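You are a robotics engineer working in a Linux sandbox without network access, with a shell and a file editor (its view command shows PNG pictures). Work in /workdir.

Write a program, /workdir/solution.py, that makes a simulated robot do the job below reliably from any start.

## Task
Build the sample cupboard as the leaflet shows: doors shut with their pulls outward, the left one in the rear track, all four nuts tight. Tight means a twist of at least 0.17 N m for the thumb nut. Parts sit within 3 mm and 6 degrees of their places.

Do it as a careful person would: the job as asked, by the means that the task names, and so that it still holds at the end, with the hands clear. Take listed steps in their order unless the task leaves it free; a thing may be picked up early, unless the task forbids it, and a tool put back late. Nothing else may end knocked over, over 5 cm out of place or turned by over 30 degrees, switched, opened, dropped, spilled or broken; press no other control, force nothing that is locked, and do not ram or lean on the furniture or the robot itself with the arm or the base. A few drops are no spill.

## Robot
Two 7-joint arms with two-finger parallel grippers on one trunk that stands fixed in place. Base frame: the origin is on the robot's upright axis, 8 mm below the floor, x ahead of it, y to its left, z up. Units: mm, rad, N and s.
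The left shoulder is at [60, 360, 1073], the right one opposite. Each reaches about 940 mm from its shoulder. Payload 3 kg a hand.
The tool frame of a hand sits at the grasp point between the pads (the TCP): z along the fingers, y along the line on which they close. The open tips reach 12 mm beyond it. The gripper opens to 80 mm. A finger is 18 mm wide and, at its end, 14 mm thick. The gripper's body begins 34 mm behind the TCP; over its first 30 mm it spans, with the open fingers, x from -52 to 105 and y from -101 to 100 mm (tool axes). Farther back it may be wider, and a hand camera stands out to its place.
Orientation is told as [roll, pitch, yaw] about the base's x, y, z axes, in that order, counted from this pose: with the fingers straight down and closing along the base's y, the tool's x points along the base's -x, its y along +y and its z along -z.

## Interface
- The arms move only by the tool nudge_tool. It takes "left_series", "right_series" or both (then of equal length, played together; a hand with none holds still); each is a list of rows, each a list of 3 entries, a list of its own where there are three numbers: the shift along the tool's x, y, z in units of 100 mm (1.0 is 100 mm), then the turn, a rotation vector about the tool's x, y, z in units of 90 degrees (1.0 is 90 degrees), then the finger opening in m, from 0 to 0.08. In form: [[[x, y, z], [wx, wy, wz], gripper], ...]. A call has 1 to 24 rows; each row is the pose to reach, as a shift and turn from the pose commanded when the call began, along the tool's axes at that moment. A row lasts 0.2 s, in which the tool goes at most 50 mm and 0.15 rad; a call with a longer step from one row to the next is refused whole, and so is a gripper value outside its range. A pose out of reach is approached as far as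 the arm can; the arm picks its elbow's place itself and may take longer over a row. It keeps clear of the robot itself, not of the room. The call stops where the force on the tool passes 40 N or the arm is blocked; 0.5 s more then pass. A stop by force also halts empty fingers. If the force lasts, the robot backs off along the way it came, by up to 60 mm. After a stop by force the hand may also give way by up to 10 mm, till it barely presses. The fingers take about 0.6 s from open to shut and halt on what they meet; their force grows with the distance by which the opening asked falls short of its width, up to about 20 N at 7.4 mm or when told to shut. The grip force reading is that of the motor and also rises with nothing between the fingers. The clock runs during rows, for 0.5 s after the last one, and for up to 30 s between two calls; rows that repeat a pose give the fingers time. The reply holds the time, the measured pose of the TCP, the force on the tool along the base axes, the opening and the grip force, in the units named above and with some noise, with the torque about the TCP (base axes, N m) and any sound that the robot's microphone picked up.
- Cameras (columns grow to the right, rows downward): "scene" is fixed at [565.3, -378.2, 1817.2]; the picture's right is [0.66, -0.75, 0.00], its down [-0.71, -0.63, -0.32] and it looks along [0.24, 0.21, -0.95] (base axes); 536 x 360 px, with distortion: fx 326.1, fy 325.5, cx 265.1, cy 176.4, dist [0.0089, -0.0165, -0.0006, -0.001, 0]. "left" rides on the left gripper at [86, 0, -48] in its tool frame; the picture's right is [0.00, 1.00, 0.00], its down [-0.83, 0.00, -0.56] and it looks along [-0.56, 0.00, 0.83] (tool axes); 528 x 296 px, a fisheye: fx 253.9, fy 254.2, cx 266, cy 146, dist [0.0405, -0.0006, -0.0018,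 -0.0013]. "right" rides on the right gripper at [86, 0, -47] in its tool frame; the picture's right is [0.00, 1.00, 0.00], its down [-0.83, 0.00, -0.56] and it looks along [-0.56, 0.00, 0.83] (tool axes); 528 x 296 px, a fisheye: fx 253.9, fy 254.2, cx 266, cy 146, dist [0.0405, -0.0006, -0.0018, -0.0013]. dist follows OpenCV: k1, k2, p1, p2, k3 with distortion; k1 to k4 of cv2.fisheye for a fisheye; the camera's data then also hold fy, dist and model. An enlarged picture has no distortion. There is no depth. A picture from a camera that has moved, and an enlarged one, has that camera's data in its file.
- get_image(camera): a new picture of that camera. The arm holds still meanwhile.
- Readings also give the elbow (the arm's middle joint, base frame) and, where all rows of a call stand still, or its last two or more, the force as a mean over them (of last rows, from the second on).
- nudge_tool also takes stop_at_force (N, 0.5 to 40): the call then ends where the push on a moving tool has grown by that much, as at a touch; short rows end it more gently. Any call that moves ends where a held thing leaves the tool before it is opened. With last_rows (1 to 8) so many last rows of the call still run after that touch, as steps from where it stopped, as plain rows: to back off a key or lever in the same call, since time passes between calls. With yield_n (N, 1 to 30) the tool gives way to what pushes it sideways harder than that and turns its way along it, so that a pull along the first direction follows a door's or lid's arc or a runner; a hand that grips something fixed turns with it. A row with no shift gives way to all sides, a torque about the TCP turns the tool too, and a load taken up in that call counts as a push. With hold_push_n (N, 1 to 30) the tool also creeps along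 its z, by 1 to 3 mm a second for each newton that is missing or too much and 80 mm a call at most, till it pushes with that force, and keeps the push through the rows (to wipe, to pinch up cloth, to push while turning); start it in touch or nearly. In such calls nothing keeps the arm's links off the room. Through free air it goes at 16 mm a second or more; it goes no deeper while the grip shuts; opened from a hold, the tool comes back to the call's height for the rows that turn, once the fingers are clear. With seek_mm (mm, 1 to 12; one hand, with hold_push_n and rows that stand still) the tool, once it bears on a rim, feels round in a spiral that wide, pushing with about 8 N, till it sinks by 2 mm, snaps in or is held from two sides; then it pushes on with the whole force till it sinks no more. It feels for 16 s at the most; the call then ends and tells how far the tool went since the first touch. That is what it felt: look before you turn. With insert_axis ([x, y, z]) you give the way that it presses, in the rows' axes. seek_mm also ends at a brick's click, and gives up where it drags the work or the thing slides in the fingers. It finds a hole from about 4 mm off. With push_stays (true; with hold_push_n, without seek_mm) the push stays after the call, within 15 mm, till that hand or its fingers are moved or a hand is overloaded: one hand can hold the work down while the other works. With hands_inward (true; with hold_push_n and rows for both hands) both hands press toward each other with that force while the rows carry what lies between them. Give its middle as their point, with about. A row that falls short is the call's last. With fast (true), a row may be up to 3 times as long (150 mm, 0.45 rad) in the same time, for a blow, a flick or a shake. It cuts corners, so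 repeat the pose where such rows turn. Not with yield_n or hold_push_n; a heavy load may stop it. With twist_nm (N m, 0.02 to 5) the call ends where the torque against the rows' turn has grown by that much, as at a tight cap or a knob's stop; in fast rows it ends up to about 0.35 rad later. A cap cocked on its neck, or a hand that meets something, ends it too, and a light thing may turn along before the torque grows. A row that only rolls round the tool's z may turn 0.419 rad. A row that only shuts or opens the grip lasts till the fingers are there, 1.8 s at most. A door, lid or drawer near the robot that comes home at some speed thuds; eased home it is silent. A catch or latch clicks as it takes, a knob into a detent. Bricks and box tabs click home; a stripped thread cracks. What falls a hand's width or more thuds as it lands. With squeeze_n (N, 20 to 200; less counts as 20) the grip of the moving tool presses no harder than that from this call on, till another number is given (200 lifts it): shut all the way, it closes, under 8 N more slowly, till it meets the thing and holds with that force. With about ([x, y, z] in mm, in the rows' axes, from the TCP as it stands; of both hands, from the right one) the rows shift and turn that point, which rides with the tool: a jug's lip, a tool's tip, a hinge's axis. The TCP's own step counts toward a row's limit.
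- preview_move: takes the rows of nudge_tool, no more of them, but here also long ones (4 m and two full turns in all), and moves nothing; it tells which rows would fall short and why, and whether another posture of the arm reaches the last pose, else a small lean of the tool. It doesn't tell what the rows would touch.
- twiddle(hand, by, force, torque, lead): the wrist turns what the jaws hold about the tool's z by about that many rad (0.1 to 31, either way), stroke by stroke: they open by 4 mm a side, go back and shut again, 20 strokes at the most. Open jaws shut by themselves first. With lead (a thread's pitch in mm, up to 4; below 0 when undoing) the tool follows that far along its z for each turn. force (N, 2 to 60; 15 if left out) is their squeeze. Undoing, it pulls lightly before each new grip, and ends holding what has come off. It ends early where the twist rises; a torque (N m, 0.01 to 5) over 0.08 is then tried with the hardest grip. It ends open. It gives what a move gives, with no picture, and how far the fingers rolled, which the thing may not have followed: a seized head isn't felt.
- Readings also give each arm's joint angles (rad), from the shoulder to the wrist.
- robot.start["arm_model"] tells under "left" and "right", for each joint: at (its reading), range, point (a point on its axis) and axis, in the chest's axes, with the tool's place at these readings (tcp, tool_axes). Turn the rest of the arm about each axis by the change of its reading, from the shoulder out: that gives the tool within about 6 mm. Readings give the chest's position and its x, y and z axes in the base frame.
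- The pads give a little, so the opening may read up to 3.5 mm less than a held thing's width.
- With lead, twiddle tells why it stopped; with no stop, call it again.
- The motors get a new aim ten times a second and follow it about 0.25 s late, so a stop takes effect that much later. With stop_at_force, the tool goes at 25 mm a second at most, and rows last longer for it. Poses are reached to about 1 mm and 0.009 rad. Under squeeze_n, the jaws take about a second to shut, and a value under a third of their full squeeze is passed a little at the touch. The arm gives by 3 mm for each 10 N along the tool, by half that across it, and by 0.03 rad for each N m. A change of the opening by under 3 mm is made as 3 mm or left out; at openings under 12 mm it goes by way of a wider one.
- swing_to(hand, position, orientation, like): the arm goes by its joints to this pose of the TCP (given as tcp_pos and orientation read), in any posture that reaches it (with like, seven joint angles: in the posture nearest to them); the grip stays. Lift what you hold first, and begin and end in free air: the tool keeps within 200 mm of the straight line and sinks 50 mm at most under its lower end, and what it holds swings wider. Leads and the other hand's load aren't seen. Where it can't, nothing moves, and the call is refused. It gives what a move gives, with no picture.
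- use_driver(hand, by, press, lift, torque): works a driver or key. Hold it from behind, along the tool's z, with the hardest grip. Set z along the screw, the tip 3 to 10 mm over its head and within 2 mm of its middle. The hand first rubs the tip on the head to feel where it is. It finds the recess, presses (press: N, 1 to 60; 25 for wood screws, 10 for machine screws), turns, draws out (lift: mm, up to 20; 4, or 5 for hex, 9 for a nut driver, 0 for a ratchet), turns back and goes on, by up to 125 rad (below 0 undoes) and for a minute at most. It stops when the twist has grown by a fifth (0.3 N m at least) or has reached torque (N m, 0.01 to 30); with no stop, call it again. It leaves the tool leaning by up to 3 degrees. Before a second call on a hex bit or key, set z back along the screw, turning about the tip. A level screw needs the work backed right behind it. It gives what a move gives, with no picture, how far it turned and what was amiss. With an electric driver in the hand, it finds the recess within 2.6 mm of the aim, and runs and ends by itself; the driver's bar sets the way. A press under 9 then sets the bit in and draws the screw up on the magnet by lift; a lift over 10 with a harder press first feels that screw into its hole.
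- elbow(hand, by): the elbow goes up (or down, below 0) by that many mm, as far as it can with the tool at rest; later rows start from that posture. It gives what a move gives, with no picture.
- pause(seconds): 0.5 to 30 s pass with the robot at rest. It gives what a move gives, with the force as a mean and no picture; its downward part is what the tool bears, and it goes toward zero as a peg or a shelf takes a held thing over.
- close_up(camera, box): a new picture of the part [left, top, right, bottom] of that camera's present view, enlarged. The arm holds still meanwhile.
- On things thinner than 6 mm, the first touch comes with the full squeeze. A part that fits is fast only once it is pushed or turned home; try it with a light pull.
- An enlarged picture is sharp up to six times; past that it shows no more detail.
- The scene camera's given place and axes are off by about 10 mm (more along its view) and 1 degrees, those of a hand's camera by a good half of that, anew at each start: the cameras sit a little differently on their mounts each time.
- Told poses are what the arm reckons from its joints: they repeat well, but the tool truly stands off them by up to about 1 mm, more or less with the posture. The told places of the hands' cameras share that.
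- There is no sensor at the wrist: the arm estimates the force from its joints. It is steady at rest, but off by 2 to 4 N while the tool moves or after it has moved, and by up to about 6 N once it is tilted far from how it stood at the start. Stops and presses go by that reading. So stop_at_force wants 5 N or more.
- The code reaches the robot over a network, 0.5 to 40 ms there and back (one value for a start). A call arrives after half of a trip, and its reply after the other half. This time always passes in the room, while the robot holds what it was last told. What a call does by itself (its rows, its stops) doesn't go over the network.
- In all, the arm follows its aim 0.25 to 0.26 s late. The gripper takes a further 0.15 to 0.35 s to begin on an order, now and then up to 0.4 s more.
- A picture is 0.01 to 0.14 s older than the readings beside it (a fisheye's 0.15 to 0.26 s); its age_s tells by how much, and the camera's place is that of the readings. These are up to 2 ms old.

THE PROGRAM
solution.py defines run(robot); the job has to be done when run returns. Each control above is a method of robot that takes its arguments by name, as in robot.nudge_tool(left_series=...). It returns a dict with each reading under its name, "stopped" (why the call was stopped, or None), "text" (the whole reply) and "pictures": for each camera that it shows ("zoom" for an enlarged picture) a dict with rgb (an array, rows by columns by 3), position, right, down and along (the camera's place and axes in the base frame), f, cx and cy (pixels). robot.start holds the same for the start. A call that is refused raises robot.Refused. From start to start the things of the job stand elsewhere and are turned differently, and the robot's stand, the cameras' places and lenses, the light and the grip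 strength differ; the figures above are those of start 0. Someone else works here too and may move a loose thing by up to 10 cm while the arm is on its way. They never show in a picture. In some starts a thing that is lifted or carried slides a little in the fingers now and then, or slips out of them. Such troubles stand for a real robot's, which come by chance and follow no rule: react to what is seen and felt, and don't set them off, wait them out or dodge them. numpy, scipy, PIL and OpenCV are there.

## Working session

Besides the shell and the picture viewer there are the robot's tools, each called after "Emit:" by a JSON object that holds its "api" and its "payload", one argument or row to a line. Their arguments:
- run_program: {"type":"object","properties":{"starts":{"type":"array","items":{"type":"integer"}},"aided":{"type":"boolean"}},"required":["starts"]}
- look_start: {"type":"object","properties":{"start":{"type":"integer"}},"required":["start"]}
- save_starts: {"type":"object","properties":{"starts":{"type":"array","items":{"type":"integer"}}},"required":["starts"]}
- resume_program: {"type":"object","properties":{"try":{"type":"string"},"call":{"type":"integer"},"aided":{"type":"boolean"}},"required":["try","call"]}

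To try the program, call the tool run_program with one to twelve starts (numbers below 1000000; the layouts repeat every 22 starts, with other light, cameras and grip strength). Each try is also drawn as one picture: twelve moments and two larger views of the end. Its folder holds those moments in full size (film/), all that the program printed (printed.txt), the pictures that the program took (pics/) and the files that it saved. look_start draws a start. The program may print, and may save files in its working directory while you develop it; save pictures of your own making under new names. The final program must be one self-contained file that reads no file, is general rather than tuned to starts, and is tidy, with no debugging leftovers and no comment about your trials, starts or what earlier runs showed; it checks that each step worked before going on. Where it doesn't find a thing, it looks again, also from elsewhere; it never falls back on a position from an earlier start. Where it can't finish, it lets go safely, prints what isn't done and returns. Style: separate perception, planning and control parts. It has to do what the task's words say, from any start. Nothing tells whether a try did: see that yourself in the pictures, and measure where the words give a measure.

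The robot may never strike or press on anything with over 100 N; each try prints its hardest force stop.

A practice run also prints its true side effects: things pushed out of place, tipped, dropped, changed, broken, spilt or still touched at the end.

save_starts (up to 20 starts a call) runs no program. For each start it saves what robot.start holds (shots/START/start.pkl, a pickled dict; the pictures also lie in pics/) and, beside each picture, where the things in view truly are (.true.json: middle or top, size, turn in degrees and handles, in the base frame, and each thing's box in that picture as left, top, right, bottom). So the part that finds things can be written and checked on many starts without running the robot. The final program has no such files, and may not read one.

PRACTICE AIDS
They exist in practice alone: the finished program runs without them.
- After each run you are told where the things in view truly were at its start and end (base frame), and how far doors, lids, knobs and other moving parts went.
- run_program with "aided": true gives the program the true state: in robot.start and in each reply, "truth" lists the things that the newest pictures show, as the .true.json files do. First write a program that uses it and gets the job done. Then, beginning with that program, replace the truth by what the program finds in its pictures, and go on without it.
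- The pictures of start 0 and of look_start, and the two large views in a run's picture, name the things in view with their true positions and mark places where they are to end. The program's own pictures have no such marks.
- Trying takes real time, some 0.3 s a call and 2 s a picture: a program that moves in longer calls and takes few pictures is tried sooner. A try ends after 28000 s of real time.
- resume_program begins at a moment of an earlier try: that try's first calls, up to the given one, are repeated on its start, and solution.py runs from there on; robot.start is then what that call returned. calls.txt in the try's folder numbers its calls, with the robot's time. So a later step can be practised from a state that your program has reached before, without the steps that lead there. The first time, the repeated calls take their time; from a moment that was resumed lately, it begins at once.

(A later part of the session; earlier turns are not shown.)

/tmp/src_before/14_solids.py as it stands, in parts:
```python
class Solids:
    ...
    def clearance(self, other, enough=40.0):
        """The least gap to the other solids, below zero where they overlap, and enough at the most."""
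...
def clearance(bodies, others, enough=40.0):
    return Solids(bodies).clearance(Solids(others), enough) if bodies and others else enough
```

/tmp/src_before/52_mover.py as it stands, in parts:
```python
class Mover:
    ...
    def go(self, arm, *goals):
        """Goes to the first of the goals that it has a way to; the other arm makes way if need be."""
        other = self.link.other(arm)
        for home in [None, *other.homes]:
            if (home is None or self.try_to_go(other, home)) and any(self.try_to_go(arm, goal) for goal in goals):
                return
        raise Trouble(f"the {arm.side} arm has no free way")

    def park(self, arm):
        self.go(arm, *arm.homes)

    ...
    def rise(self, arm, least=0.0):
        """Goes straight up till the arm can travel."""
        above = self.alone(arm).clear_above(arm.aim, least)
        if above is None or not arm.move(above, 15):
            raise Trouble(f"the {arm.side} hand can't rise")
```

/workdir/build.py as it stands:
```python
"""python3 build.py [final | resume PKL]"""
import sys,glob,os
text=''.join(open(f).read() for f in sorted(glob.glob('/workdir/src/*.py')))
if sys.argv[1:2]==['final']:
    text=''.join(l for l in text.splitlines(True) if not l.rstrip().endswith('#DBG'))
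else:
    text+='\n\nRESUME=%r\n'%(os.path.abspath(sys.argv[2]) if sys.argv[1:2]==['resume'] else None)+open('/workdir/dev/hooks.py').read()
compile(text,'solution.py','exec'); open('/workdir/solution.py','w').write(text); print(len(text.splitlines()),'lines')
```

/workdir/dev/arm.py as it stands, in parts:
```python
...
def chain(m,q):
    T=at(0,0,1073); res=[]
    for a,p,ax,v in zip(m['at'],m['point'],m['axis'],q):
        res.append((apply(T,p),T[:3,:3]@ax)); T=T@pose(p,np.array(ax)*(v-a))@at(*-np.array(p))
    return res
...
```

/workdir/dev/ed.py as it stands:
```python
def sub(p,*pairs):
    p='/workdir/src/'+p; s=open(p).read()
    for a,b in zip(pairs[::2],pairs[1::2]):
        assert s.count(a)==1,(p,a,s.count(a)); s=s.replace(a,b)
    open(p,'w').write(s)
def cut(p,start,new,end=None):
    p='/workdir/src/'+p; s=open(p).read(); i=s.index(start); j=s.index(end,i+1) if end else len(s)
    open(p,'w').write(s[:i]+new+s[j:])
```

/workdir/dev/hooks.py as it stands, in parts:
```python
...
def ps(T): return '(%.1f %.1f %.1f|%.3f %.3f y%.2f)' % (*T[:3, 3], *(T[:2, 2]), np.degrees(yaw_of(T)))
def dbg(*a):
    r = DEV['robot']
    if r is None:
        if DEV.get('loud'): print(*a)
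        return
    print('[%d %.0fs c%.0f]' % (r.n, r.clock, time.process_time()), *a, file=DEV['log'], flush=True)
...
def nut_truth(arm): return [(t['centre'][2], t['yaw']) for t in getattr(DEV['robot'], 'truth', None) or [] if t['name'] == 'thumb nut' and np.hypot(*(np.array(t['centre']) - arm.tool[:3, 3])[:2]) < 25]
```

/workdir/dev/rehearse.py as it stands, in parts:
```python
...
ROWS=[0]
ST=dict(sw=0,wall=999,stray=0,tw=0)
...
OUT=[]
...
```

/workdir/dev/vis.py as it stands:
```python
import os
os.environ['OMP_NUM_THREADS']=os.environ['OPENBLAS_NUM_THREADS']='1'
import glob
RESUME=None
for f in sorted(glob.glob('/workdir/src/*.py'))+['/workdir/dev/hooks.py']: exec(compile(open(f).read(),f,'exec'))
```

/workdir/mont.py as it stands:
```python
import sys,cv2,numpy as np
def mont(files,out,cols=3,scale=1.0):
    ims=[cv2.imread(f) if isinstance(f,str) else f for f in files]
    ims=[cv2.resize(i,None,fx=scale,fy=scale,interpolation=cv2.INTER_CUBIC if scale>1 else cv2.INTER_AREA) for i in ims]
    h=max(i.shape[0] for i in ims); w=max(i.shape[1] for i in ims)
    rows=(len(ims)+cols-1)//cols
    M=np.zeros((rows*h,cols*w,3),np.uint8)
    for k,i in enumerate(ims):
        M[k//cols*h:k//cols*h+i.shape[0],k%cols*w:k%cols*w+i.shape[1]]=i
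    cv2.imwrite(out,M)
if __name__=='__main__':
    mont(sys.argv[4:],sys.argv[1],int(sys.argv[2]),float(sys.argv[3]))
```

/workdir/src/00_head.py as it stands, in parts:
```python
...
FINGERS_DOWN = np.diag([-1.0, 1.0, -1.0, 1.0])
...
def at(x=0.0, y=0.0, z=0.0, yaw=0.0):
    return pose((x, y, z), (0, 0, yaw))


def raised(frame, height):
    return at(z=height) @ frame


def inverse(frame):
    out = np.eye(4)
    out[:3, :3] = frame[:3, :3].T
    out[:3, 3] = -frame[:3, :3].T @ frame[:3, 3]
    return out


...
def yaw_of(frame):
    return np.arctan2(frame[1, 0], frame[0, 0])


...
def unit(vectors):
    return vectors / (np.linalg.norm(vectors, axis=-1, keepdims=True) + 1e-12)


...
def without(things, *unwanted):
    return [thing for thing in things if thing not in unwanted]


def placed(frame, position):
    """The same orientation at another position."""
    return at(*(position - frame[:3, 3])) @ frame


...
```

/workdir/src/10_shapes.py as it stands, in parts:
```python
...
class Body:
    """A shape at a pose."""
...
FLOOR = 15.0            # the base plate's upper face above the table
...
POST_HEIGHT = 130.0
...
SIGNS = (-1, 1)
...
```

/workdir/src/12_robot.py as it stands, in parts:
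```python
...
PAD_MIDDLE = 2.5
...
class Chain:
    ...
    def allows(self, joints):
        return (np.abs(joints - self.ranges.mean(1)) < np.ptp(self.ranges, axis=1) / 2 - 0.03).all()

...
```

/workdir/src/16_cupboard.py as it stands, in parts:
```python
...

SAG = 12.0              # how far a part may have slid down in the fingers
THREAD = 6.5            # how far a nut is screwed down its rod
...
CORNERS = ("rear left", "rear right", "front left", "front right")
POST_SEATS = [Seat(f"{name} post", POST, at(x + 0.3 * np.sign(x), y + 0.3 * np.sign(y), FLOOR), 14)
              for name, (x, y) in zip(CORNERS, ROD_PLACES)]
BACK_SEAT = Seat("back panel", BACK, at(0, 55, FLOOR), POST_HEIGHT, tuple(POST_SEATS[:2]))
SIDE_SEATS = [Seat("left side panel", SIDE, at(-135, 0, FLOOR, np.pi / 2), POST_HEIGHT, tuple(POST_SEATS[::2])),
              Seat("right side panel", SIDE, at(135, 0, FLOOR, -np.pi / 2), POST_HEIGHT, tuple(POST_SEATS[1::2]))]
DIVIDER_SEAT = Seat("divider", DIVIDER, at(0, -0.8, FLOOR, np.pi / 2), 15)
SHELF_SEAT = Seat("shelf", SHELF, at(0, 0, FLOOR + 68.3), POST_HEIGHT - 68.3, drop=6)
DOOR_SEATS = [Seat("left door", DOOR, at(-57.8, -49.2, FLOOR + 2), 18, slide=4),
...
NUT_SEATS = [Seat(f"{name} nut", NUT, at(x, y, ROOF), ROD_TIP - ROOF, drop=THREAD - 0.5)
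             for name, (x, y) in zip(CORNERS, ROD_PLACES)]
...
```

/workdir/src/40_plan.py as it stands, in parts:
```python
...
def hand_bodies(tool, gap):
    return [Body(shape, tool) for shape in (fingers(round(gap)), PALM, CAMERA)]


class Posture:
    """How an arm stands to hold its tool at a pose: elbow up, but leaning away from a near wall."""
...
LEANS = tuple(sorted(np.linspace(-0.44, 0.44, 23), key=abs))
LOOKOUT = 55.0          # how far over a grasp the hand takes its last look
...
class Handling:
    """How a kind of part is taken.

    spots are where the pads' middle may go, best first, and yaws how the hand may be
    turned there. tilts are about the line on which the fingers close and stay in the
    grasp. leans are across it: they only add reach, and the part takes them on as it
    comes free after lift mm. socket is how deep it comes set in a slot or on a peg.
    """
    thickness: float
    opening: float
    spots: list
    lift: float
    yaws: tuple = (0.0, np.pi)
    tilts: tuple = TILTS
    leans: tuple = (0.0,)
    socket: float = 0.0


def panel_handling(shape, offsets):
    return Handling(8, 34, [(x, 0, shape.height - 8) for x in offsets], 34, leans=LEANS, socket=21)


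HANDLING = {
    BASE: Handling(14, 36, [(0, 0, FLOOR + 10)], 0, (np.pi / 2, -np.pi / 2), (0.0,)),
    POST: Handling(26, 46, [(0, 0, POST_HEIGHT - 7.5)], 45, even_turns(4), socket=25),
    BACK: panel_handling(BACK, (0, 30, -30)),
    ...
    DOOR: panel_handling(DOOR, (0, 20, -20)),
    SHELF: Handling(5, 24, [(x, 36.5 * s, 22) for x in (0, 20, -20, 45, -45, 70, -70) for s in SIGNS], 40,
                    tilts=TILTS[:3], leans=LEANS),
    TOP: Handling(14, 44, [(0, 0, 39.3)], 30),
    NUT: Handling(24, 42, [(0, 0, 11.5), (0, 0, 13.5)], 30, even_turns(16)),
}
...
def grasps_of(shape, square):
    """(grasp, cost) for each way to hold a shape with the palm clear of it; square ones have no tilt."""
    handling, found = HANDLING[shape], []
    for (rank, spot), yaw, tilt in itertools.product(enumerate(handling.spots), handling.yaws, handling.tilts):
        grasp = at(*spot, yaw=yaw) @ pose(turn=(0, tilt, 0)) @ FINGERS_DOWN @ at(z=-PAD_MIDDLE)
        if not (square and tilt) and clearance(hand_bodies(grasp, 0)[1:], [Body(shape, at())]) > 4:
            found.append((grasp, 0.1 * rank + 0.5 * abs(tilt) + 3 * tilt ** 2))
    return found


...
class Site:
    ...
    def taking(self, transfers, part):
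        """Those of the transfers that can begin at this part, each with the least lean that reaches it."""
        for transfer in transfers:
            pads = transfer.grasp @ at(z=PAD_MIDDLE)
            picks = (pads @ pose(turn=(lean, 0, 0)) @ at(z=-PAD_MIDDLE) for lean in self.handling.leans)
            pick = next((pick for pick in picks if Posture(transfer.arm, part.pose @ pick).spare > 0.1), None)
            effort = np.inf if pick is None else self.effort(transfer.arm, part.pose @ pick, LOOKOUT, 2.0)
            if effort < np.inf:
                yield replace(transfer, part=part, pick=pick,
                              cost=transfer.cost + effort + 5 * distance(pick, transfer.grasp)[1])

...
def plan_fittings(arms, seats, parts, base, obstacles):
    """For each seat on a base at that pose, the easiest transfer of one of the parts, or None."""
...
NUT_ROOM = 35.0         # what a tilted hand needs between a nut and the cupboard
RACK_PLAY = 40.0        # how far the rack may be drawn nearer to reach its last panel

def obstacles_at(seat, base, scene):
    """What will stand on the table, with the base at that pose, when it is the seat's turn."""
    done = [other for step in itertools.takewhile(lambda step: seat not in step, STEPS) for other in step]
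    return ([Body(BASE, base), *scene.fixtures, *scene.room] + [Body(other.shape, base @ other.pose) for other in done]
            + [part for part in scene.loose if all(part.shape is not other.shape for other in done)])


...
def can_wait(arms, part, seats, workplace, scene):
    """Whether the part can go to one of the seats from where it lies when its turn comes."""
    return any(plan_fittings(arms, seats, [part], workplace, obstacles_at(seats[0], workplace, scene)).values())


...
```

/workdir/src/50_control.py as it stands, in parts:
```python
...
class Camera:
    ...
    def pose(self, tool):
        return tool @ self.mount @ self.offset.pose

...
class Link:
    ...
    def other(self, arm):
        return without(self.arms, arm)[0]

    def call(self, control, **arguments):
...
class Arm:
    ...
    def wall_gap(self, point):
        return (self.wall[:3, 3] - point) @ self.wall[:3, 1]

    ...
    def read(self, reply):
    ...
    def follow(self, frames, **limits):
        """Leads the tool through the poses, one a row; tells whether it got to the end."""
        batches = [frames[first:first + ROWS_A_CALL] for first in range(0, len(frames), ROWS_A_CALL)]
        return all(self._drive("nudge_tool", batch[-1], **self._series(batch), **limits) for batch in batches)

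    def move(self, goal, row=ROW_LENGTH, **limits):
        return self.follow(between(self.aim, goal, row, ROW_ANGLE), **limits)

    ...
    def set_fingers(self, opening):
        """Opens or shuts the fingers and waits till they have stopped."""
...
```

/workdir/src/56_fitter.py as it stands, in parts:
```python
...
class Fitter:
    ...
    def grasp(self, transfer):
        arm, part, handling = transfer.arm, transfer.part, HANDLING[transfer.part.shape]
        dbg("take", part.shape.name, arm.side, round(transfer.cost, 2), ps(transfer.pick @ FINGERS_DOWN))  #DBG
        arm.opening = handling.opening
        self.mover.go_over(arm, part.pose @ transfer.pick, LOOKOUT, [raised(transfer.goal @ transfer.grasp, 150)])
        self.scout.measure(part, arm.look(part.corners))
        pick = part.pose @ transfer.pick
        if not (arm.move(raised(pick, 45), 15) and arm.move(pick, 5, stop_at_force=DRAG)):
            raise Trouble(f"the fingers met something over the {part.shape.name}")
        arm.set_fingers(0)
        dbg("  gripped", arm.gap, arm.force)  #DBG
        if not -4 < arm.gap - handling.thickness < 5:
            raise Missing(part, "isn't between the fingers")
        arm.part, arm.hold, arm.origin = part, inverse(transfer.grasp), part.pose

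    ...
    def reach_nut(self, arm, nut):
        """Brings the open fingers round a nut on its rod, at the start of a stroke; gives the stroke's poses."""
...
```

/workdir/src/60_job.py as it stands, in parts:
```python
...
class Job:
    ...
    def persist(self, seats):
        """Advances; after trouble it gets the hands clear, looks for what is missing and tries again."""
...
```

Emit:
{"api": "resume_program", "payload": {
  "try": "018_start143",
  "call": 723,
  "aided": true
}}

```text
start 143: the program ran to its end; ended at 1157 s after 145 calls; force stops 0; side effects: none; picture: runs/021_start143/film.png
truly, at the start (base frame, mm): cupboard base middle [655.0, 216.0, 831.0], turned -76.0 degrees; corner post middle [651.0, 6.0, 823.0], turned -77.0 degrees; corner post middle [710.0, 19.0, 823.0], turned -77.0 degrees; corner post middle [768.0, 33.0, 823.0], turned -77.0 degrees; corner post middle [827.0, 46.0, 823.0], turned -77.0 degrees; back panel middle [685.0, 636.0, 820.0], turned -69.0 degrees; side panel middle [592.0, 514.0, 820.0], turned -69.0 degrees; sliding door middle [547.0, 649.0, 818.0], turned -69.0 degrees; side panel middle [650.0, 537.0, 820.0], turned -69.0 degrees; sliding door middle [605.0, 671.0, 818.0], turned -69.0 degrees; divider panel middle [522.0, 541.0, 789.0], turned -69.0 degrees; lipped shelf middle [849.0, 270.0, 758.0], turned -73.0 degrees; cupboard top middle [838.0, -119.0, 779.0], turned -157.0 degrees; thumb nut middle [589.0, 426.0, 754.0], turned -103.0 degrees; thumb nut middle [497.0, 280.0, 754.0], turned -37.0 degrees; thumb nut middle [539.0, 145.0, 754.0], turned 23.0 degrees
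truly, at the end (base frame, mm): cupboard base middle [565.0, 214.0, 831.0], turned -73.0 degrees; corner post middle [472.0, 326.0, 827.0], turned -72.0 degrees; corner post middle [577.0, 360.0, 827.0], turned -162.0 degrees; corner post middle [553.0, 69.0, 827.0], turned 17.0 degrees; corner post middle [658.0, 102.0, 827.0], turned 18.0 degrees; back panel middle [617.0, 231.0, 827.0], turned -73.0 degrees; side panel middle [527.0, 338.0, 827.0], turned 18.0 degrees; sliding door middle [501.0, 254.0, 827.0], turned -73.0 degrees; side panel middle [604.0, 91.0, 827.0], turned -162.0 degrees; sliding door middle [524.0, 141.0, 827.0], turned 108.0 degrees; cupboard top middle [565.0, 215.0, 911.0], turned -73.0 degrees; thumb nut middle [589.0, 426.0, 754.0], turned -103.0 degrees; thumb nut middle [658.0, 102.0, 910.0], turned 57.0 degrees; thumb nut middle [615.0, -73.0, 754.0], turned -5.0 degrees; thumb nut middle [672.0, -59.0, 754.0], turned 175.0 degrees; peg board middle [739.0, 26.0, 764.0], turned -77.0 degrees

  File "<string>", line 5, in special
AttributeError: 'Arm' object has no attribute 'steady_twist'
```

```bash
cd /workdir && W=200 dev/d 021_start143 " R |twist|TROUBLE|==|end" | head -60; tail -3 runs/021_start143/dbg.txt
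```

```text
723 == rear right nut
858 twist 0.3 1.98 [(910.0, 59.0)]
859 twist 0.3 2.01 [(910.0, 58.0)]
860 twist 0.3 2.03 [(910.0, 57.0)]
868 end
AttributeError: 'Arm' object has no attribute 'steady_twist'

[868 1156s c6] end
```

```bash
cd /workdir && cat > dev/special.py <<'E'
def special(job):
    while seats:=without(NUT_SEATS,*job.done):
        job.persist(seats); arm,nut=job.worker,job.scene.fitted[job.done[-1]]
        start,*stroke=job.fitter.reach_nut(arm,nut)
        def tw(): return round(float(np.mean([(arm.link.call('pause',seconds=0.5),arm.moment[2])[1] for _ in range(5)])),2)
        dbg('  R rest',tw(),tw())
        arm.set_fingers(0); out=[]
        for k in range(0,11):
            arm.move(start@at(yaw=0.09*k+1e-4)); out.append((tw(),int(nut_truth(arm)[0][1])))
        dbg('  R',*out)
        arm.set_fingers(40); job.mover.rise(arm,30)
E
python3 build.py resume runs/018_start143/job_0723.pkl
```

```text
2610 lines
```

Emit:
{"api": "resume_program", "payload": {
  "try": "018_start143",
  "call": 723,
  "aided": true
}}

```text
start 143: the program ran to its end; ended at 1877 s after 680 calls; force stops 0; side effects: none; picture: runs/022_start143/film.png
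truly, at the start (base frame, mm): cupboard base middle [655.0, 216.0, 831.0], turned -76.0 degrees; corner post middle [651.0, 6.0, 823.0], turned -77.0 degrees; corner post middle [710.0, 19.0, 823.0], turned -77.0 degrees; corner post middle [768.0, 33.0, 823.0], turned -77.0 degrees; corner post middle [827.0, 46.0, 823.0], turned -77.0 degrees; back panel middle [685.0, 636.0, 820.0], turned -69.0 degrees; side panel middle [592.0, 514.0, 820.0], turned -69.0 degrees; sliding door middle [547.0, 649.0, 818.0], turned -69.0 degrees; side panel middle [650.0, 537.0, 820.0], turned -69.0 degrees; sliding door middle [605.0, 671.0, 818.0], turned -69.0 degrees; divider panel middle [522.0, 541.0, 789.0], turned -69.0 degrees; lipped shelf middle [849.0, 270.0, 758.0], turned -73.0 degrees; cupboard top middle [838.0, -119.0, 779.0], turned -157.0 degrees; thumb nut middle [589.0, 426.0, 754.0], turned -103.0 degrees; thumb nut middle [497.0, 280.0, 754.0], turned -37.0 degrees; thumb nut middle [539.0, 145.0, 754.0], turned 23.0 degrees
truly, at the end (base frame, mm): cupboard base middle [566.0, 217.0, 831.0], turned -72.0 degrees; corner post middle [473.0, 329.0, 827.0], turned -72.0 degrees; corner post middle [578.0, 362.0, 827.0], turned -162.0 degrees; corner post middle [554.0, 71.0, 827.0], turned 17.0 degrees; corner post middle [660.0, 105.0, 827.0], turned 18.0 degrees; back panel middle [619.0, 234.0, 827.0], turned -72.0 degrees; side panel middle [527.0, 340.0, 827.0], turned 18.0 degrees; sliding door middle [502.0, 256.0, 827.0], turned -72.0 degrees; side panel middle [605.0, 94.0, 827.0], turned -162.0 degrees; sliding door middle [526.0, 143.0, 827.0], turned 108.0 degrees; cupboard top middle [566.0, 218.0, 911.0], turned -73.0 degrees; thumb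 nut middle [589.0, 426.0, 754.0], turned -103.0 degrees; thumb nut middle [659.0, 105.0, 910.0], turned 37.0 degrees; thumb nut middle [555.0, 72.0, 910.0], turned -42.0 degrees; thumb nut middle [578.0, 362.0, 910.0], turned -169.0 degrees; peg board middle [739.0, 26.0, 764.0], turned -77.0 degrees
{seats[0].name} to its place")
<run_path>.Trouble: no arm can bring the front left nut to its place
```

```bash
cd /workdir && W=200 dev/d 022_start143 " R |twist|TROUBLE|==|end" | head -60; tail -3 runs/022_start143/dbg.txt
```

```text
723 == rear right nut
858 twist 0.3 2.13 [(910.0, 51.0)]
859 twist 0.3 2.14 [(910.0, 51.0)]
860 twist 0.3 2.16 [(910.0, 50.0)]
878 R rest -0.08 -0.09
946 R (0.01, 50) (0.03, 49) (-0.14, 49) (-0.14, 49) (-0.14, 49) (-0.14, 49) (-0.18, 50) (-0.09, 49) (0.11, 46) (-0.11, 41) (0.07, 36)
948 == rear left nut
1063 twist 0.3 0.29 [(911.0, -117.0)]
1079 twist 0.3 1.54 [(910.0, -153.0)]
1080 twist 0.3 1.57 [(910.0, -156.0)]
1081 twist 0.3 1.58 [(910.0, -158.0)]
1099 R rest -0.08 -0.08
1167 R (0.13, -159) (0.11, -165) (0.19, -167) (0.04, -167) (0.09, -167) (-0.01, -167) (-0.07, -167) (-0.16, -167) (-0.45, -166) (-0.22, -166) (0.09, -169)
1169 == front right nut
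1297 twist 0.3 1.68 [(910.0, -20.0)]
1298 twist 0.3 1.7 [(910.0, -21.0)]
1299 twist 0.3 1.71 [(910.0, -22.0)]
1317 R rest -0.03 -0.03
1385 R (-0.13, -21) (-0.17, -20) (-0.05, -23) (0.02, -28) (0.02, -33) (0.02, -37) (0.19, -41) (0.01, -41) (0.08, -42) (0.03, -42) (-0.07, -42)
1387 TROUBLE no arm can bring the front left nut to its place advance>fill>plan
1391 TROUBLE no arm can bring the front left nut to its place advance>fill>plan
1395 TROUBLE no arm can bring the front left nut to its place advance>fill>plan
1399 TROUBLE no arm can bring the front left nut to its place advance>fill>plan
1403 TROUBLE no arm can bring the front left nut to its place advance>fill>plan
1403 end
<run_path>.Trouble: no arm can bring the front left nut to its place

[1403 1877s c17] end
```

```bash
cd /workdir && cat > dev/special.py <<'E'
def special(job):
    for arm in job.arms:
        job.mover.park(job.mover.link.other(arm))
        nut=job.scene.base.pose@NUT_SEATS[3].pose
        arm.opening=42
        job.mover.go(arm,raised(placed(FINGERS_DOWN,nut[:3,3]),90)); start=arm.aim
        for tw in (0.05,0.1,0.15,0.2):
            out=[]
            for k in range(6):
                arm.move(start); arm.follow([arm.aim]*2)
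                ok=arm.follow([start@at(yaw=0.035*i) for i in range(1,16)],twist_nm=tw); out.append(round(yaw_of(inverse(start)@arm.aim),2))
            dbg('  R',arm.side,tw,*out)
E
python3 build.py resume runs/018_start143/job_0723.pkl
```

```text
2610 lines
```

Emit:
{"api": "resume_program", "payload": {
  "try": "018_start143",
  "call": 723
}}

```text
start 143: the program ran to its end; ended at 1193 s after 158 calls; force stops 0; side effects: none; picture: runs/023_start143/film.png
truly, at the start (base frame, mm): cupboard base middle [655.0, 216.0, 831.0], turned -76.0 degrees; corner post middle [651.0, 6.0, 823.0], turned -77.0 degrees; corner post middle [710.0, 19.0, 823.0], turned -77.0 degrees; corner post middle [768.0, 33.0, 823.0], turned -77.0 degrees; corner post middle [827.0, 46.0, 823.0], turned -77.0 degrees; back panel middle [685.0, 636.0, 820.0], turned -69.0 degrees; side panel middle [592.0, 514.0, 820.0], turned -69.0 degrees; sliding door middle [547.0, 649.0, 818.0], turned -69.0 degrees; side panel middle [650.0, 537.0, 820.0], turned -69.0 degrees; sliding door middle [605.0, 671.0, 818.0], turned -69.0 degrees; divider panel middle [522.0, 541.0, 789.0], turned -69.0 degrees; lipped shelf middle [849.0, 270.0, 758.0], turned -73.0 degrees; cupboard top middle [838.0, -119.0, 779.0], turned -157.0 degrees; thumb nut middle [589.0, 426.0, 754.0], turned -103.0 degrees; thumb nut middle [497.0, 280.0, 754.0], turned -37.0 degrees; thumb nut middle [539.0, 145.0, 754.0], turned 23.0 degrees
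truly, at the end (base frame, mm): cupboard base middle [564.0, 214.0, 831.0], turned -73.0 degrees; corner post middle [471.0, 326.0, 827.0], turned -72.0 degrees; corner post middle [576.0, 359.0, 827.0], turned -162.0 degrees; corner post middle [552.0, 68.0, 827.0], turned 17.0 degrees; corner post middle [657.0, 101.0, 827.0], turned 18.0 degrees; back panel middle [616.0, 230.0, 827.0], turned -73.0 degrees; side panel middle [526.0, 337.0, 827.0], turned 17.0 degrees; sliding door middle [500.0, 254.0, 827.0], turned -73.0 degrees; sliding door middle [523.0, 141.0, 827.0], turned 108.0 degrees; cupboard top middle [564.0, 214.0, 911.0], turned -73.0 degrees; thumb nut middle [589.0, 426.0, 754.0], turned -103.0 degrees; thumb nut middle [724.0, 410.0, 754.0], turned 115.0 degrees; thumb nut middle [615.0, -73.0, 754.0], turned -5.0 degrees; thumb nut middle [672.0, -59.0, 754.0], turned 175.0 degrees; peg board middle [739.0, 26.0, 764.0], turned -77.0 degrees; board rest middle [842.0, -130.0, 753.0], turned -67.0 degrees
```

```bash
cd /workdir && W=200 dev/d 023_start143 " R |twist|TROUBLE|==|end" | head -20; rm dev/special.py; cat dev/slides.py | head -30; python3 dev/slides.py 016 018 | head -40
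```

```text
751 R left 0.05 0.09 0.02 0.53 0.1 0.07 0.09
769 R left 0.1 0.53 0.53 0.53 0.33 0.15 0.09
787 R left 0.15 0.53 0.53 0.53 0.53 0.53 0.53
805 R left 0.2 0.53 0.53 0.53 0.39 0.53 0.53
827 R right 0.05 0.02 0.06 0.02 0.05 0.53 0.53
845 R right 0.1 0.5 0.53 0.48 0.53 0.53 0.53
863 R right 0.15 0.53 0.09 0.53 0.07 0.53 0.53
881 R right 0.2 0.53 0.53 0.53 0.53 0.53 0.51
881 end
import sys,glob,re,numpy as np
H=dict(post=122,back=121,side=121,divider=60,door=118,shelf=22,top=39,nut=11)
for f in sorted(sum([glob.glob(f'/workdir/runs/{r}_start*/dbg.txt') for r in sys.argv[1:]],[])):
    out=[]; n=0
    for l in open(f):
        m=re.search(r'\] take (.*?) (left|right) ',l)
        if m: name=[k for k in [*H,'base'] if k in m[1]][0]; n+=1; first=True
        if 'SLIP' in l: out.append(name+' OUT')
        m=re.search(r'held \[(.*)\]',l)
        if m:
            v=np.array(m[1].split(),float); x=v[0]+H[name]*v[4]/1e3; y=v[1]-H[name]*v[3]/1e3
            if abs(v[2])>2.2 or np.hypot(x,y)>3.5 or np.linalg.norm(v[3:5])>45: out.append('%s%s x%.0f y%.0f z%.1f r%.0f'%(name,'' if first else '(again)',x,y,v[2],np.linalg.norm(v[3:5])))
            first=False
    print(f[-11:-8],n,'; '.join(out))
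132 19 
133 20 
134 21 nut x1 y-1 z-0.6 r51; nut x0 y-0 z-1.2 r48
135 12 
136 19 side(again) x-1 y0 z-2.6 r5; door(again) x1 y-0 z-6.4 r8; nut x-1 y-1 z-2.2 r39
137 9 
138 22 back x0 y-0 z2.7 r12; nut x-2 y2 z-0.9 r46; nut x0 y3 z-4.4 r39
139 6 
140 22 top x-4 y-0 z0.1 r1; nut x1 y-3 z-0.8 r53
141 25 side x-2 y-0 z-5.5 r70; side OUT; divider OUT; shelf x-3 y-0 z-7.9 r14; top x3 y0 z-9.4 r5; nut x0 y1 z-1.3 r47
142 21 post x3 y-1 z3.1 r5; shelf x-1 y1 z2.4 r5; door x-0 y1 z2.4 r3; door x2 y-1 z2.6 r1; nut x-1 y-0 z0.3 r57; nut x1 y-1 z-0.9 r46; nut x3 y3 z-6.2 r30; nut x1 y2 z-2.3 r47
143 21 door x2 y-1 z2.5 r2; nut x-3 y0 z-2.3 r43; nut x3 y2 z-1.8 r47
144 19 post x0 y1 z-14.7 r6; post x0 y1 z-3.7 r9; divider x-2 y-0 z-8.2 r186; shelf OUT; shelf OUT; door OUT
145 5 
146 13 post x0 y-1 z-2.5 r17
147 22 nut x1 y1 z-2.4 r30
148 21 nut x-2 y-1 z-2.6 r29; nut x-1 y-3 z-2.6 r39
149 22 post x-1 y-0 z-2.5 r11
150 21 post x-0 y0 z2.7 r5; side x-2 y1 z-2.6 r14; nut x-2 y-3 z-1.5 r45
151 21 nut x-4 y1 z-1.9 r31
152 26 nut OUT; post x-0 y-0 z-3.6 r4; top x2 y0 z-4.7 r6; nut x0 y-1 z-3.3 r36; nut x1 y-1 z-1.9 r45; nut x2 y2 z-2.7 r48; nut x2 y4 z-5.7 r42; nut x2 y3 z-4.5 r56; nut(again) x-1 y1 z-0.2 r88; nut(again) x0 y1 z-0.8 r93
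153 21 post x0 y1 z2.5 r4; door x0 y-1 z2.6 r9; door x1 y0 z2.3 r10; top x2 y-0 z-7.3 r10
```

```bash
cd /workdir && python3 - <<'E'
exec(open('/workdir/dev/ed.py').read())
sub('16_cupboard.py','SAG = 12.0 ','SAG = 15.0 ',
'y + 0.3 * np.sign(y), FLOOR), 14)','y + 0.3 * np.sign(y), FLOOR), 14, drop=8)',
'tuple(POST_SEATS[::2]))','tuple(POST_SEATS[::2]), drop=10)','tuple(POST_SEATS[1::2]))','tuple(POST_SEATS[1::2]), drop=10)',
'POST_HEIGHT - 68.3, drop=6)','POST_HEIGHT - 68.3, drop=11)')
sub('40_plan.py','''    spots are where the pads' middle may go, best first, and yaws how the hand may be
    turned there. tilts are''','''    spots are where the pads' middle may go and levels how high, best first, and yaws how
    the hand may be turned there. tilts are''',
'''    spots: list
''','''    spots: list
    levels: tuple
''',
'''Handling(8, 34, [(x, 0, shape.height - 8) for x in offsets], 34, leans=LEANS, socket=21)''',
'''Handling(8, 34, [(x, 0) for x in offsets], shape.height - np.array([26, 18, 8]), 34, leans=LEANS, socket=21)''',
'[(0, 0, FLOOR + 10)], 0,','[(0, 0)], (FLOOR + 10,), 0,',
'[(0, 0, POST_HEIGHT - 7.5)], 45','[(0, 0)], (POST_HEIGHT - 16, POST_HEIGHT - 8), 45',
'[(x, 36.5 * s, 22) for x in (0, 20, -20, 45, -45, 70, -70) for s in SIGNS], 40,','[(x, 36.5 * s) for x in (0, 20, -20, 45, -45, 70, -70) for s in SIGNS], (18, 22), 40,',
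'[(0, 0, 39.3)], 30)','[(0, 0)], (35, 39), 30)',
'[(0, 0, 11.5), (0, 0, 13.5)], 30,','[(0, 0)], (9.5, 11.5, 13.5), 30,',
'''    for (rank, spot), yaw, tilt in itertools.product(enumerate(handling.spots), handling.yaws, handling.tilts):
        grasp = at(*spot, yaw=yaw) @''','''    for (rank, spot), level, yaw, tilt in itertools.product(enumerate(handling.spots), handling.levels,
                                                            handling.yaws, handling.tilts):
        grasp = at(*spot, level, yaw) @''',
'0.1 * rank + 0.5 * abs(tilt)','0.1 * rank + 0.06 * (level - handling.levels[0]) + 0.5 * abs(tilt)',
'''            effort = np.inf if pick is None else self.effort(transfer.arm, part.pose @ pick, LOOKOUT, 2.0)
''','''            if pick is None or clearance(hand_bodies(pick, self.handling.opening), [Body(self.shape, at())], 1) < 1:
                continue
            effort = self.effort(transfer.arm, part.pose @ pick, LOOKOUT, 2.0)
''',
'''    """Whether the part can go to one of the seats from where it lies when its turn comes."""
    return any(plan_fittings(arms, seats, [part], workplace, obstacles_at(seats[0], workplace, scene)).values())
''','''    """Whether the part can go to one of the seats in its turn, even if the cupboard has crept towards it by then."""
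    base = at(*CREEP * unit((part.middle - workplace[:3, 3])[:2])) @ workplace
    return any(plan_fittings(arms, seats, [part], base, obstacles_at(seats[0], base, scene)).values())
''','''RACK_PLAY = 40.0 ''','''CREEP = 6.0             # how far the cupboard may shift while it is worked on
RACK_PLAY = 40.0 ''')
E
cat dev/rehearse.py dev/all.sh
```

```text
"""kinematic rehearsal of the plan with a fake robot"""
exec(open('/workdir/dev/vis.py').read())
ROWS=[0]
ST=dict(sw=0,wall=999,stray=0,tw=0)
def follow(s,frames,**k):
    ROWS[0]+=len(frames)+2.5
    for a,b in zip([s.aim]+list(frames),frames):
        d=distance(a,b); assert d[0]<50 and d[1]<0.15,d
        if Posture(s,b).stretch>FULL_STRETCH+3 or abs(Posture(s,a).roll-Posture(s,b).roll)>1: print('   !! posture',s.side,ps(b),Posture(s,b).stretch,Posture(s,a).roll,Posture(s,b).roll)
        for f in between(a,b,23,0.075): s.joints,e=s.chain.reach(s.joints,f)
        ST['wall']=min(ST['wall'],int(s.wall_gap(e))); ST['stray']=max(ST['stray'],int(np.linalg.norm(e-Posture(s,b).elbow)))
        if not s.chain.allows(s.joints) and 'LIMIT' not in OUT[-1:]: OUT.append('LIMIT'); dbg('limit',s.side,s.joints)
    s.aim=frames[-1]; s.stands_at(s.aim); s.gap=s.opening if s.opening else TH[0]; return True
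TH=[8]; Arm.follow=follow; Arm.rest=lambda s:None; Arm.exact_tool=lambda s:s.tool; Arm.look=lambda s,*a,**k:[]
def meas(s,part,views): TH[0]=HANDLING[part.shape].thickness
measure_fitted=lambda scene,part,views:part.pose; Scout.measure=meas; measure_held=lambda *a:1; facing_evidence=lambda *a:30
def call(s,c,**k):
    if c=='swing_to': s.arms[SIDES.index(k['hand'])].joints=np.array(k['like']); ST['sw']+=1
    if c=='twiddle' and k['by']<7: OUT.append('by%.1f'%k['by'])
    return dict(stopped='torque' if c=='twiddle' else None)
Link.call=call
OUT=[]
def dbg(*a):
    if DEV.get('loud'): print('%.0f'%(time.time()-t),*a)
    if a[0] in('SHORT','TROUBLE'): OUT.append(' '.join(map(str,a[:2])))
    if a[0]=='take': OUT.append('%s:%s%.1f'%(a[1].split()[0][:4],a[2][0],a[3]))
    if a[0]=="  facing" and len(a)>2: OUT.append(str(np.int32(a[2])).replace(" ",","))
def chart_image(scene,ghost=()):
    im=np.full((260,480,3),255,np.uint8); k=0.3; P=lambda p:(int(240-p[1]*k),int(260-(p[0]-280)*k))
    for bodies,col in ((ghost,(200,200,200)),(scene.things+scene.room[:1],(0,0,0))):
        for b in bodies: cv2.polylines(im,[cv2.convexHull(np.array([P(p) for p in b.corners]))],True,col,1)
    for sy in (360,-360): cv2.circle(im,P((60,sy)),int(780*k),(200,200,255),1)
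    return im
if __name__=='__main__':
  DEV['loud']='-v' in sys.argv
  for S in [a for a in sys.argv[1:] if a!='-v']:
    if S.isdigit(): scene,link=restore(f'/tmp/S{S}.pkl'); job=Job(link,scene)
    else: job=restore(S)['job']; scene=job.scene
    for a in job.arms: a.homes=[a.before_shoulder(250,i,110) for i in (80,-30,-150)]
    mend(job); t=time.time(); OUT.clear(); ST.update(sw=0,wall=999,stray=0); ROWS[0]=0; ghost=[Body(b.shape,b.pose) for b in scene.things]
    try:
        try:
            if not scene.fitted: job.make_room()
        finally: cv2.imwrite('/tmp/map%s.png'%(S if S.isdigit() else ''),chart_image(scene,ghost)); OUT.append('[%.0fs]'%(time.time()-t))
        job.build(); job.withdraw()
    except Exception as e: save(f'/tmp/F{S[-3:]}.pkl',dict(job=job)); OUT.append('TROUBLE '+str(e)+' @'+'>'.join(f.name for f in traceback.extract_tb(e.__traceback__)[2:]))
    print(S,*OUT,'| %.0f s cpu, %.0f s robot'%(time.time()-t,ROWS[0]*.2),'sw %(sw)d wall %(wall)d stray %(stray)d'%ST,flush=True)
cd /workdir; timeout 1500 python3 dev/rehearse.py $(seq 110 120) > /tmp/r1 2>&1 & timeout 1500 python3 dev/rehearse.py $(seq 121 131) > /tmp/r2 2>&1; wait
cat /tmp/r1 /tmp/r2 | sed -E 's/[a-z]+:[lr]0\.[0-7] //g; s/thum:/n/g; s/corn:/p/g; s/\.[0-9]( |\()/ /g'; python3 mont.py /tmp/a.png 4 0.85 /tmp/map1*.png
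```

```bash
cd /workdir && python3 - <<'E'
p='dev/rehearse.py'; s=open(p).read()
s=s.replace('''    ROWS[0]+=len(frames)+2.5
''','''    ROWS[0]+=len(frames)+2.5
    if 'twist_nm' in k:
        ST['tw']+=1
        if ST['tw']%3!=1: return False
        if len(frames)<19: OUT.append('stroke%d'%len(frames))
''').replace("d[1]<0.15,d","d[1]<(0.15 if d[0]>1e-3 else 0.41),d")
s=s.replace("OUT.append('%s:%s%.1f'%(a[1].split()[0][:4],a[2][0],a[3]))","OUT.append('%s:%s%.1f'%(a[1].split()[0][:4],a[2][0],a[3])); DEPTH.append(a[1][:2]+str(a[5]))")
s=s.replace("OUT=[]\n","OUT=[]; DEPTH=[]\n").replace("OUT.clear();","OUT.clear(); DEPTH.clear();").replace("print(S,*OUT,","print(S,*OUT,'shallow',*[d for d in DEPTH if d[2:]!='0'],")
open(p,'w').write(s)
exec(open('/workdir/dev/ed.py').read())
sub('56_fitter.py',"ps(transfer.pick @ FINGERS_DOWN))  #DBG","ps(transfer.pick @ FINGERS_DOWN), round((transfer.grasp @ at(z=PAD_MIDDLE))[2, 3] - handling.levels[0]))  #DBG")
E
python3 build.py; ls /tmp/S110.pkl; time python3 dev/rehearse.py 110 122 | cut -c1-500
```

```text
2616 lines
/tmp/S110.pkl
110 thum:r0.5 thum:l0.4 thum:l0.3 thum:l0.3 base:r0.1 shel:r3.0 [19s] corn:r0.5 corn:r0.3 corn:r0.2 corn:r0.3 back:l2.5 side:l1.5 side:l0.6 divi:l0.7 shel:r0.5 door:l1.2 door:l0.9 [198,366,251] top:r0.4 thum:r0.2 thum:l0.2 thum:l0.2 thum:l0.2 thum:r0.0 shallow ba8 do8 | 53 s cpu, 951 s robot sw 39 wall 148 stray 106
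122 thum:r0.8 thum:r0.7 thum:r0.1 thum:r0.4 base:r0.1 [24s] corn:r0.7 corn:r0.4 corn:r0.2 corn:r0.2 back:l1.2 side:l1.2 side:l0.6 divi:l0.5 shel:r2.3 door:l0.8 door:l0.2 [,70,317,228] top:r0.2 thum:r0.4 thum:r0.2 thum:r0.2 thum:r0.2 shallow th2 do8 | 58 s cpu, 923 s robot sw 44 wall 180 stray 92
real	1m51.888s
user	1m51.819s
sys	0m0.044s
```

```bash
cd /workdir && bash dev/all.sh 2>&1 | cut -c1-260
```

```text
Still running in the background as job /tmp/bash_jobs.1000/2b0bf18b738e (pid 7264).
```

```bash
cat /tmp/bash_jobs.1000/2b0bf18b738e/stdout | sed -E 's/\[[-0-9,]+\] //; s/, [0-9]+ s robot sw [0-9]+//'
```

```text
110 shel:r3 [18s] back:l2 side:l1 door:l1 door:l0 shallow ba8 do8 | 50 s cpu wall 148 stray 106
111 nr0 nr2 [15s] side:l1 divi:l0 shel:r1 door:l0 shallow th2 th4 do8 th4 | 51 s cpu wall 128 stray 107
112 [21s] pr0 back:l1 side:l1 divi:l1 shel:l2 door:l0 nl0 shallow th2 th2 si8 sh4 do8 th2 th4 | 55 s cpu wall 146 stray 114
113 nl1 nl1 [13s] pl1 side:l0 divi:l0 door:l0 top:r0 nl0 shallow th2 th2 th2 si8 do8 th4 | 48 s cpu wall 240 stray 97
114 nr1 [28s] side:l1 door:l0 nr1 shallow th2 th4 si8 do8 th2 th4 | 64 s cpu wall 210 stray 110
115 nr1 nr1 nr0 nr1 base:l1 [13s] door:l1 door:l1 top:r0 nl2 shallow th2 th2 th2 th2 si8 do8 do8 | 44 s cpu wall 136 stray 112
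116 nl1 nr0 nl1 base:r0 [17s] side:l0 divi:l0 door:l0 nl1 shallow th2 th2 si8 do8 | 47 s cpu wall 232 stray 119
117 nl1 nl1 [13s] side:l0 divi:l2 door:l0 door:l1 nr0 shallow th4 th2 th2 th2 si8 do8 do8 | 44 s cpu wall 87 stray 111
118 [22s] pl1 pr0 back:l1 side:l0 shel:l1 door:l0 nl0 shallow si8 do8 th2 th2 th2 | 50 s cpu wall 135 stray 115
119 nr1 shel:r4 [33s] back:l3 side:l1 divi:l0 shel:r1 door:l0 shallow th2 sh4 ba8 do8 th4 | 61 s cpu wall 146 stray 116
120 nl1 [18s] pl0 pr1 side:l0 divi:l0 door:l0 nl0 nl1 shallow th2 co8 si8 do8 | 49 s cpu wall 157 stray 94
121 nl1 [14s] pl1 side:l0 divi:l0 door:l0 top:r2 nl0 shallow th2 th2 si8 do8 th4 | 45 s cpu wall 244 stray 95
122 nr0 [24s] back:l1 side:l1 shel:r2 door:l0 shallow th2 do8 | 60 s cpu wall 180 stray 92
123 nr0 nl0 [17s] side:r1 divi:r1 door:l0 shallow th2 th2 th2 si8 do8 | 54 s cpu wall 123 stray 118
124 nl1 nr0 nl1 [37s] side:l1 divi:l2 door:l0 shallow th2 th2 th2 th2 si8 do8 | 75 s cpu wall 140 stray 113
125 nr1 [20s] side:r1 door:l0 shallow th2 th2 th4 do8 | 54 s cpu wall 208 stray 118
126 nr0 [16s] back:l4 side:r1 side:l1 door:l0 door:l1 top:r1 shallow th2 th2 ba18 si8 do8 | 48 s cpu wall 133 stray 82
127 nl0 nl1 nl1 [15s] side:l0 side:l0 divi:l1 door:l1 shallow th4 th2 th2 si8 do8 | 46 s cpu wall 144 stray 84
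128 [16s] pr1 pr0 pr1 side:l0 divi:l0 shel:l2 door:l0 shallow si8 sh4 do8 | 48 s cpu wall 163 stray 101
129 nl1 nr0 nr1 [18s] side:l1 divi:l1 door:l0 shallow th2 th2 th4 th2 si8 do8 | 47 s cpu wall 185 stray 106
130 [15s] pl1 pr0 side:l0 shel:l0 door:l0 nl1 shallow do8 | 44 s cpu wall 223 stray 118
131 nl1 [28s] pl0 side:l0 divi:l0 door:l0 nr1 shallow th2 si8 do8 th4 | 60 s cpu wall 235 stray 117
```

```bash
cd /workdir && python3 - <<'E'
p='dev/rehearse.py'; s=open(p).read()
s=s.replace("        if not s.chain.allows(s.joints)","        if s.wall_gap(e)<125: dbg('wall',int(s.wall_gap(e)),int(s.wall_gap(Posture(s,b).elbow)),ps(b),[f.name for f in traceback.extract_stack()[-6:-1]])\n        if not s.chain.allows(s.joints)")
open(p,'w').write(s)
E
python3 dev/rehearse.py -v 117 | grep -B3 " wall" | cut -c1-200 | head -24
```

```text
3 aside (485.0 212.0 741.4|0.000 0.000 y128.00) (680.4 303.2 741.4|0.000 0.000 y-77.00)
3 take thumb nut left 1.88 (0.0 1.4 15.6|0.000 0.565 y90.00) 4
3 wall 87 185 (314.8 278.1 1183.0|-0.006 0.021 y176.21) ['go_over', 'go', '<genexpr>', 'try_to_go', 'travel']
3 wall 89 184 (324.4 274.3 1183.0|-0.015 0.063 y168.66) ['go_over', 'go', '<genexpr>', 'try_to_go', 'travel']
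3 wall 92 182 (334.1 270.4 1183.0|-0.018 0.106 y161.14) ['go_over', 'go', '<genexpr>', 'try_to_go', 'travel']
3 wall 95 181 (343.8 266.6 1183.0|-0.015 0.149 y153.68) ['go_over', 'go', '<genexpr>', 'try_to_go', 'travel']
3 wall 99 180 (353.4 262.8 1183.0|-0.006 0.191 y146.24) ['go_over', 'go', '<genexpr>', 'try_to_go', 'travel']
3 wall 103 178 (363.1 259.0 1183.0|0.008 0.231 y138.83) ['go_over', 'go', '<genexpr>', 'try_to_go', 'travel']
3 wall 108 177 (372.7 255.1 1183.0|0.027 0.268 y131.42) ['go_over', 'go', '<genexpr>', 'try_to_go', 'travel']
3 wall 112 176 (382.4 251.3 1183.0|0.052 0.302 y124.00) ['go_over', 'go', '<genexpr>', 'try_to_go', 'travel']
3 wall 115 175 (392.1 247.5 1183.0|0.080 0.332 y116.53) ['go_over', 'go', '<genexpr>', 'try_to_go', 'travel']
3 wall 118 175 (401.7 243.7 1183.0|0.113 0.358 y108.99) ['go_over', 'go', '<genexpr>', 'try_to_go', 'travel']
3 wall 121 174 (411.4 239.8 1183.0|0.149 0.378 y101.34) ['go_over', 'go', '<genexpr>', 'try_to_go', 'travel']
3 wall 123 173 (421.1 236.0 1183.0|0.187 0.393 y93.55) ['go_over', 'go', '<genexpr>', 'try_to_go', 'travel']
--
45   swivel right 3 14 14
46   twist 0.3 -0.0 []
46   twist 0.3 -0.0 []
117 thum:l1.9 thum:l0.6 thum:l1.0 thum:r0.3 base:r0.3 [14s] corn:r0.7 corn:l0.7 corn:r0.2 corn:r0.2 back:l0.1 side:l0.8 side:l0.6 divi:l2.0 shel:l0.3 door:l0.8 door:l1.0 [152,387,252] top:r0.1 thum:l0
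```

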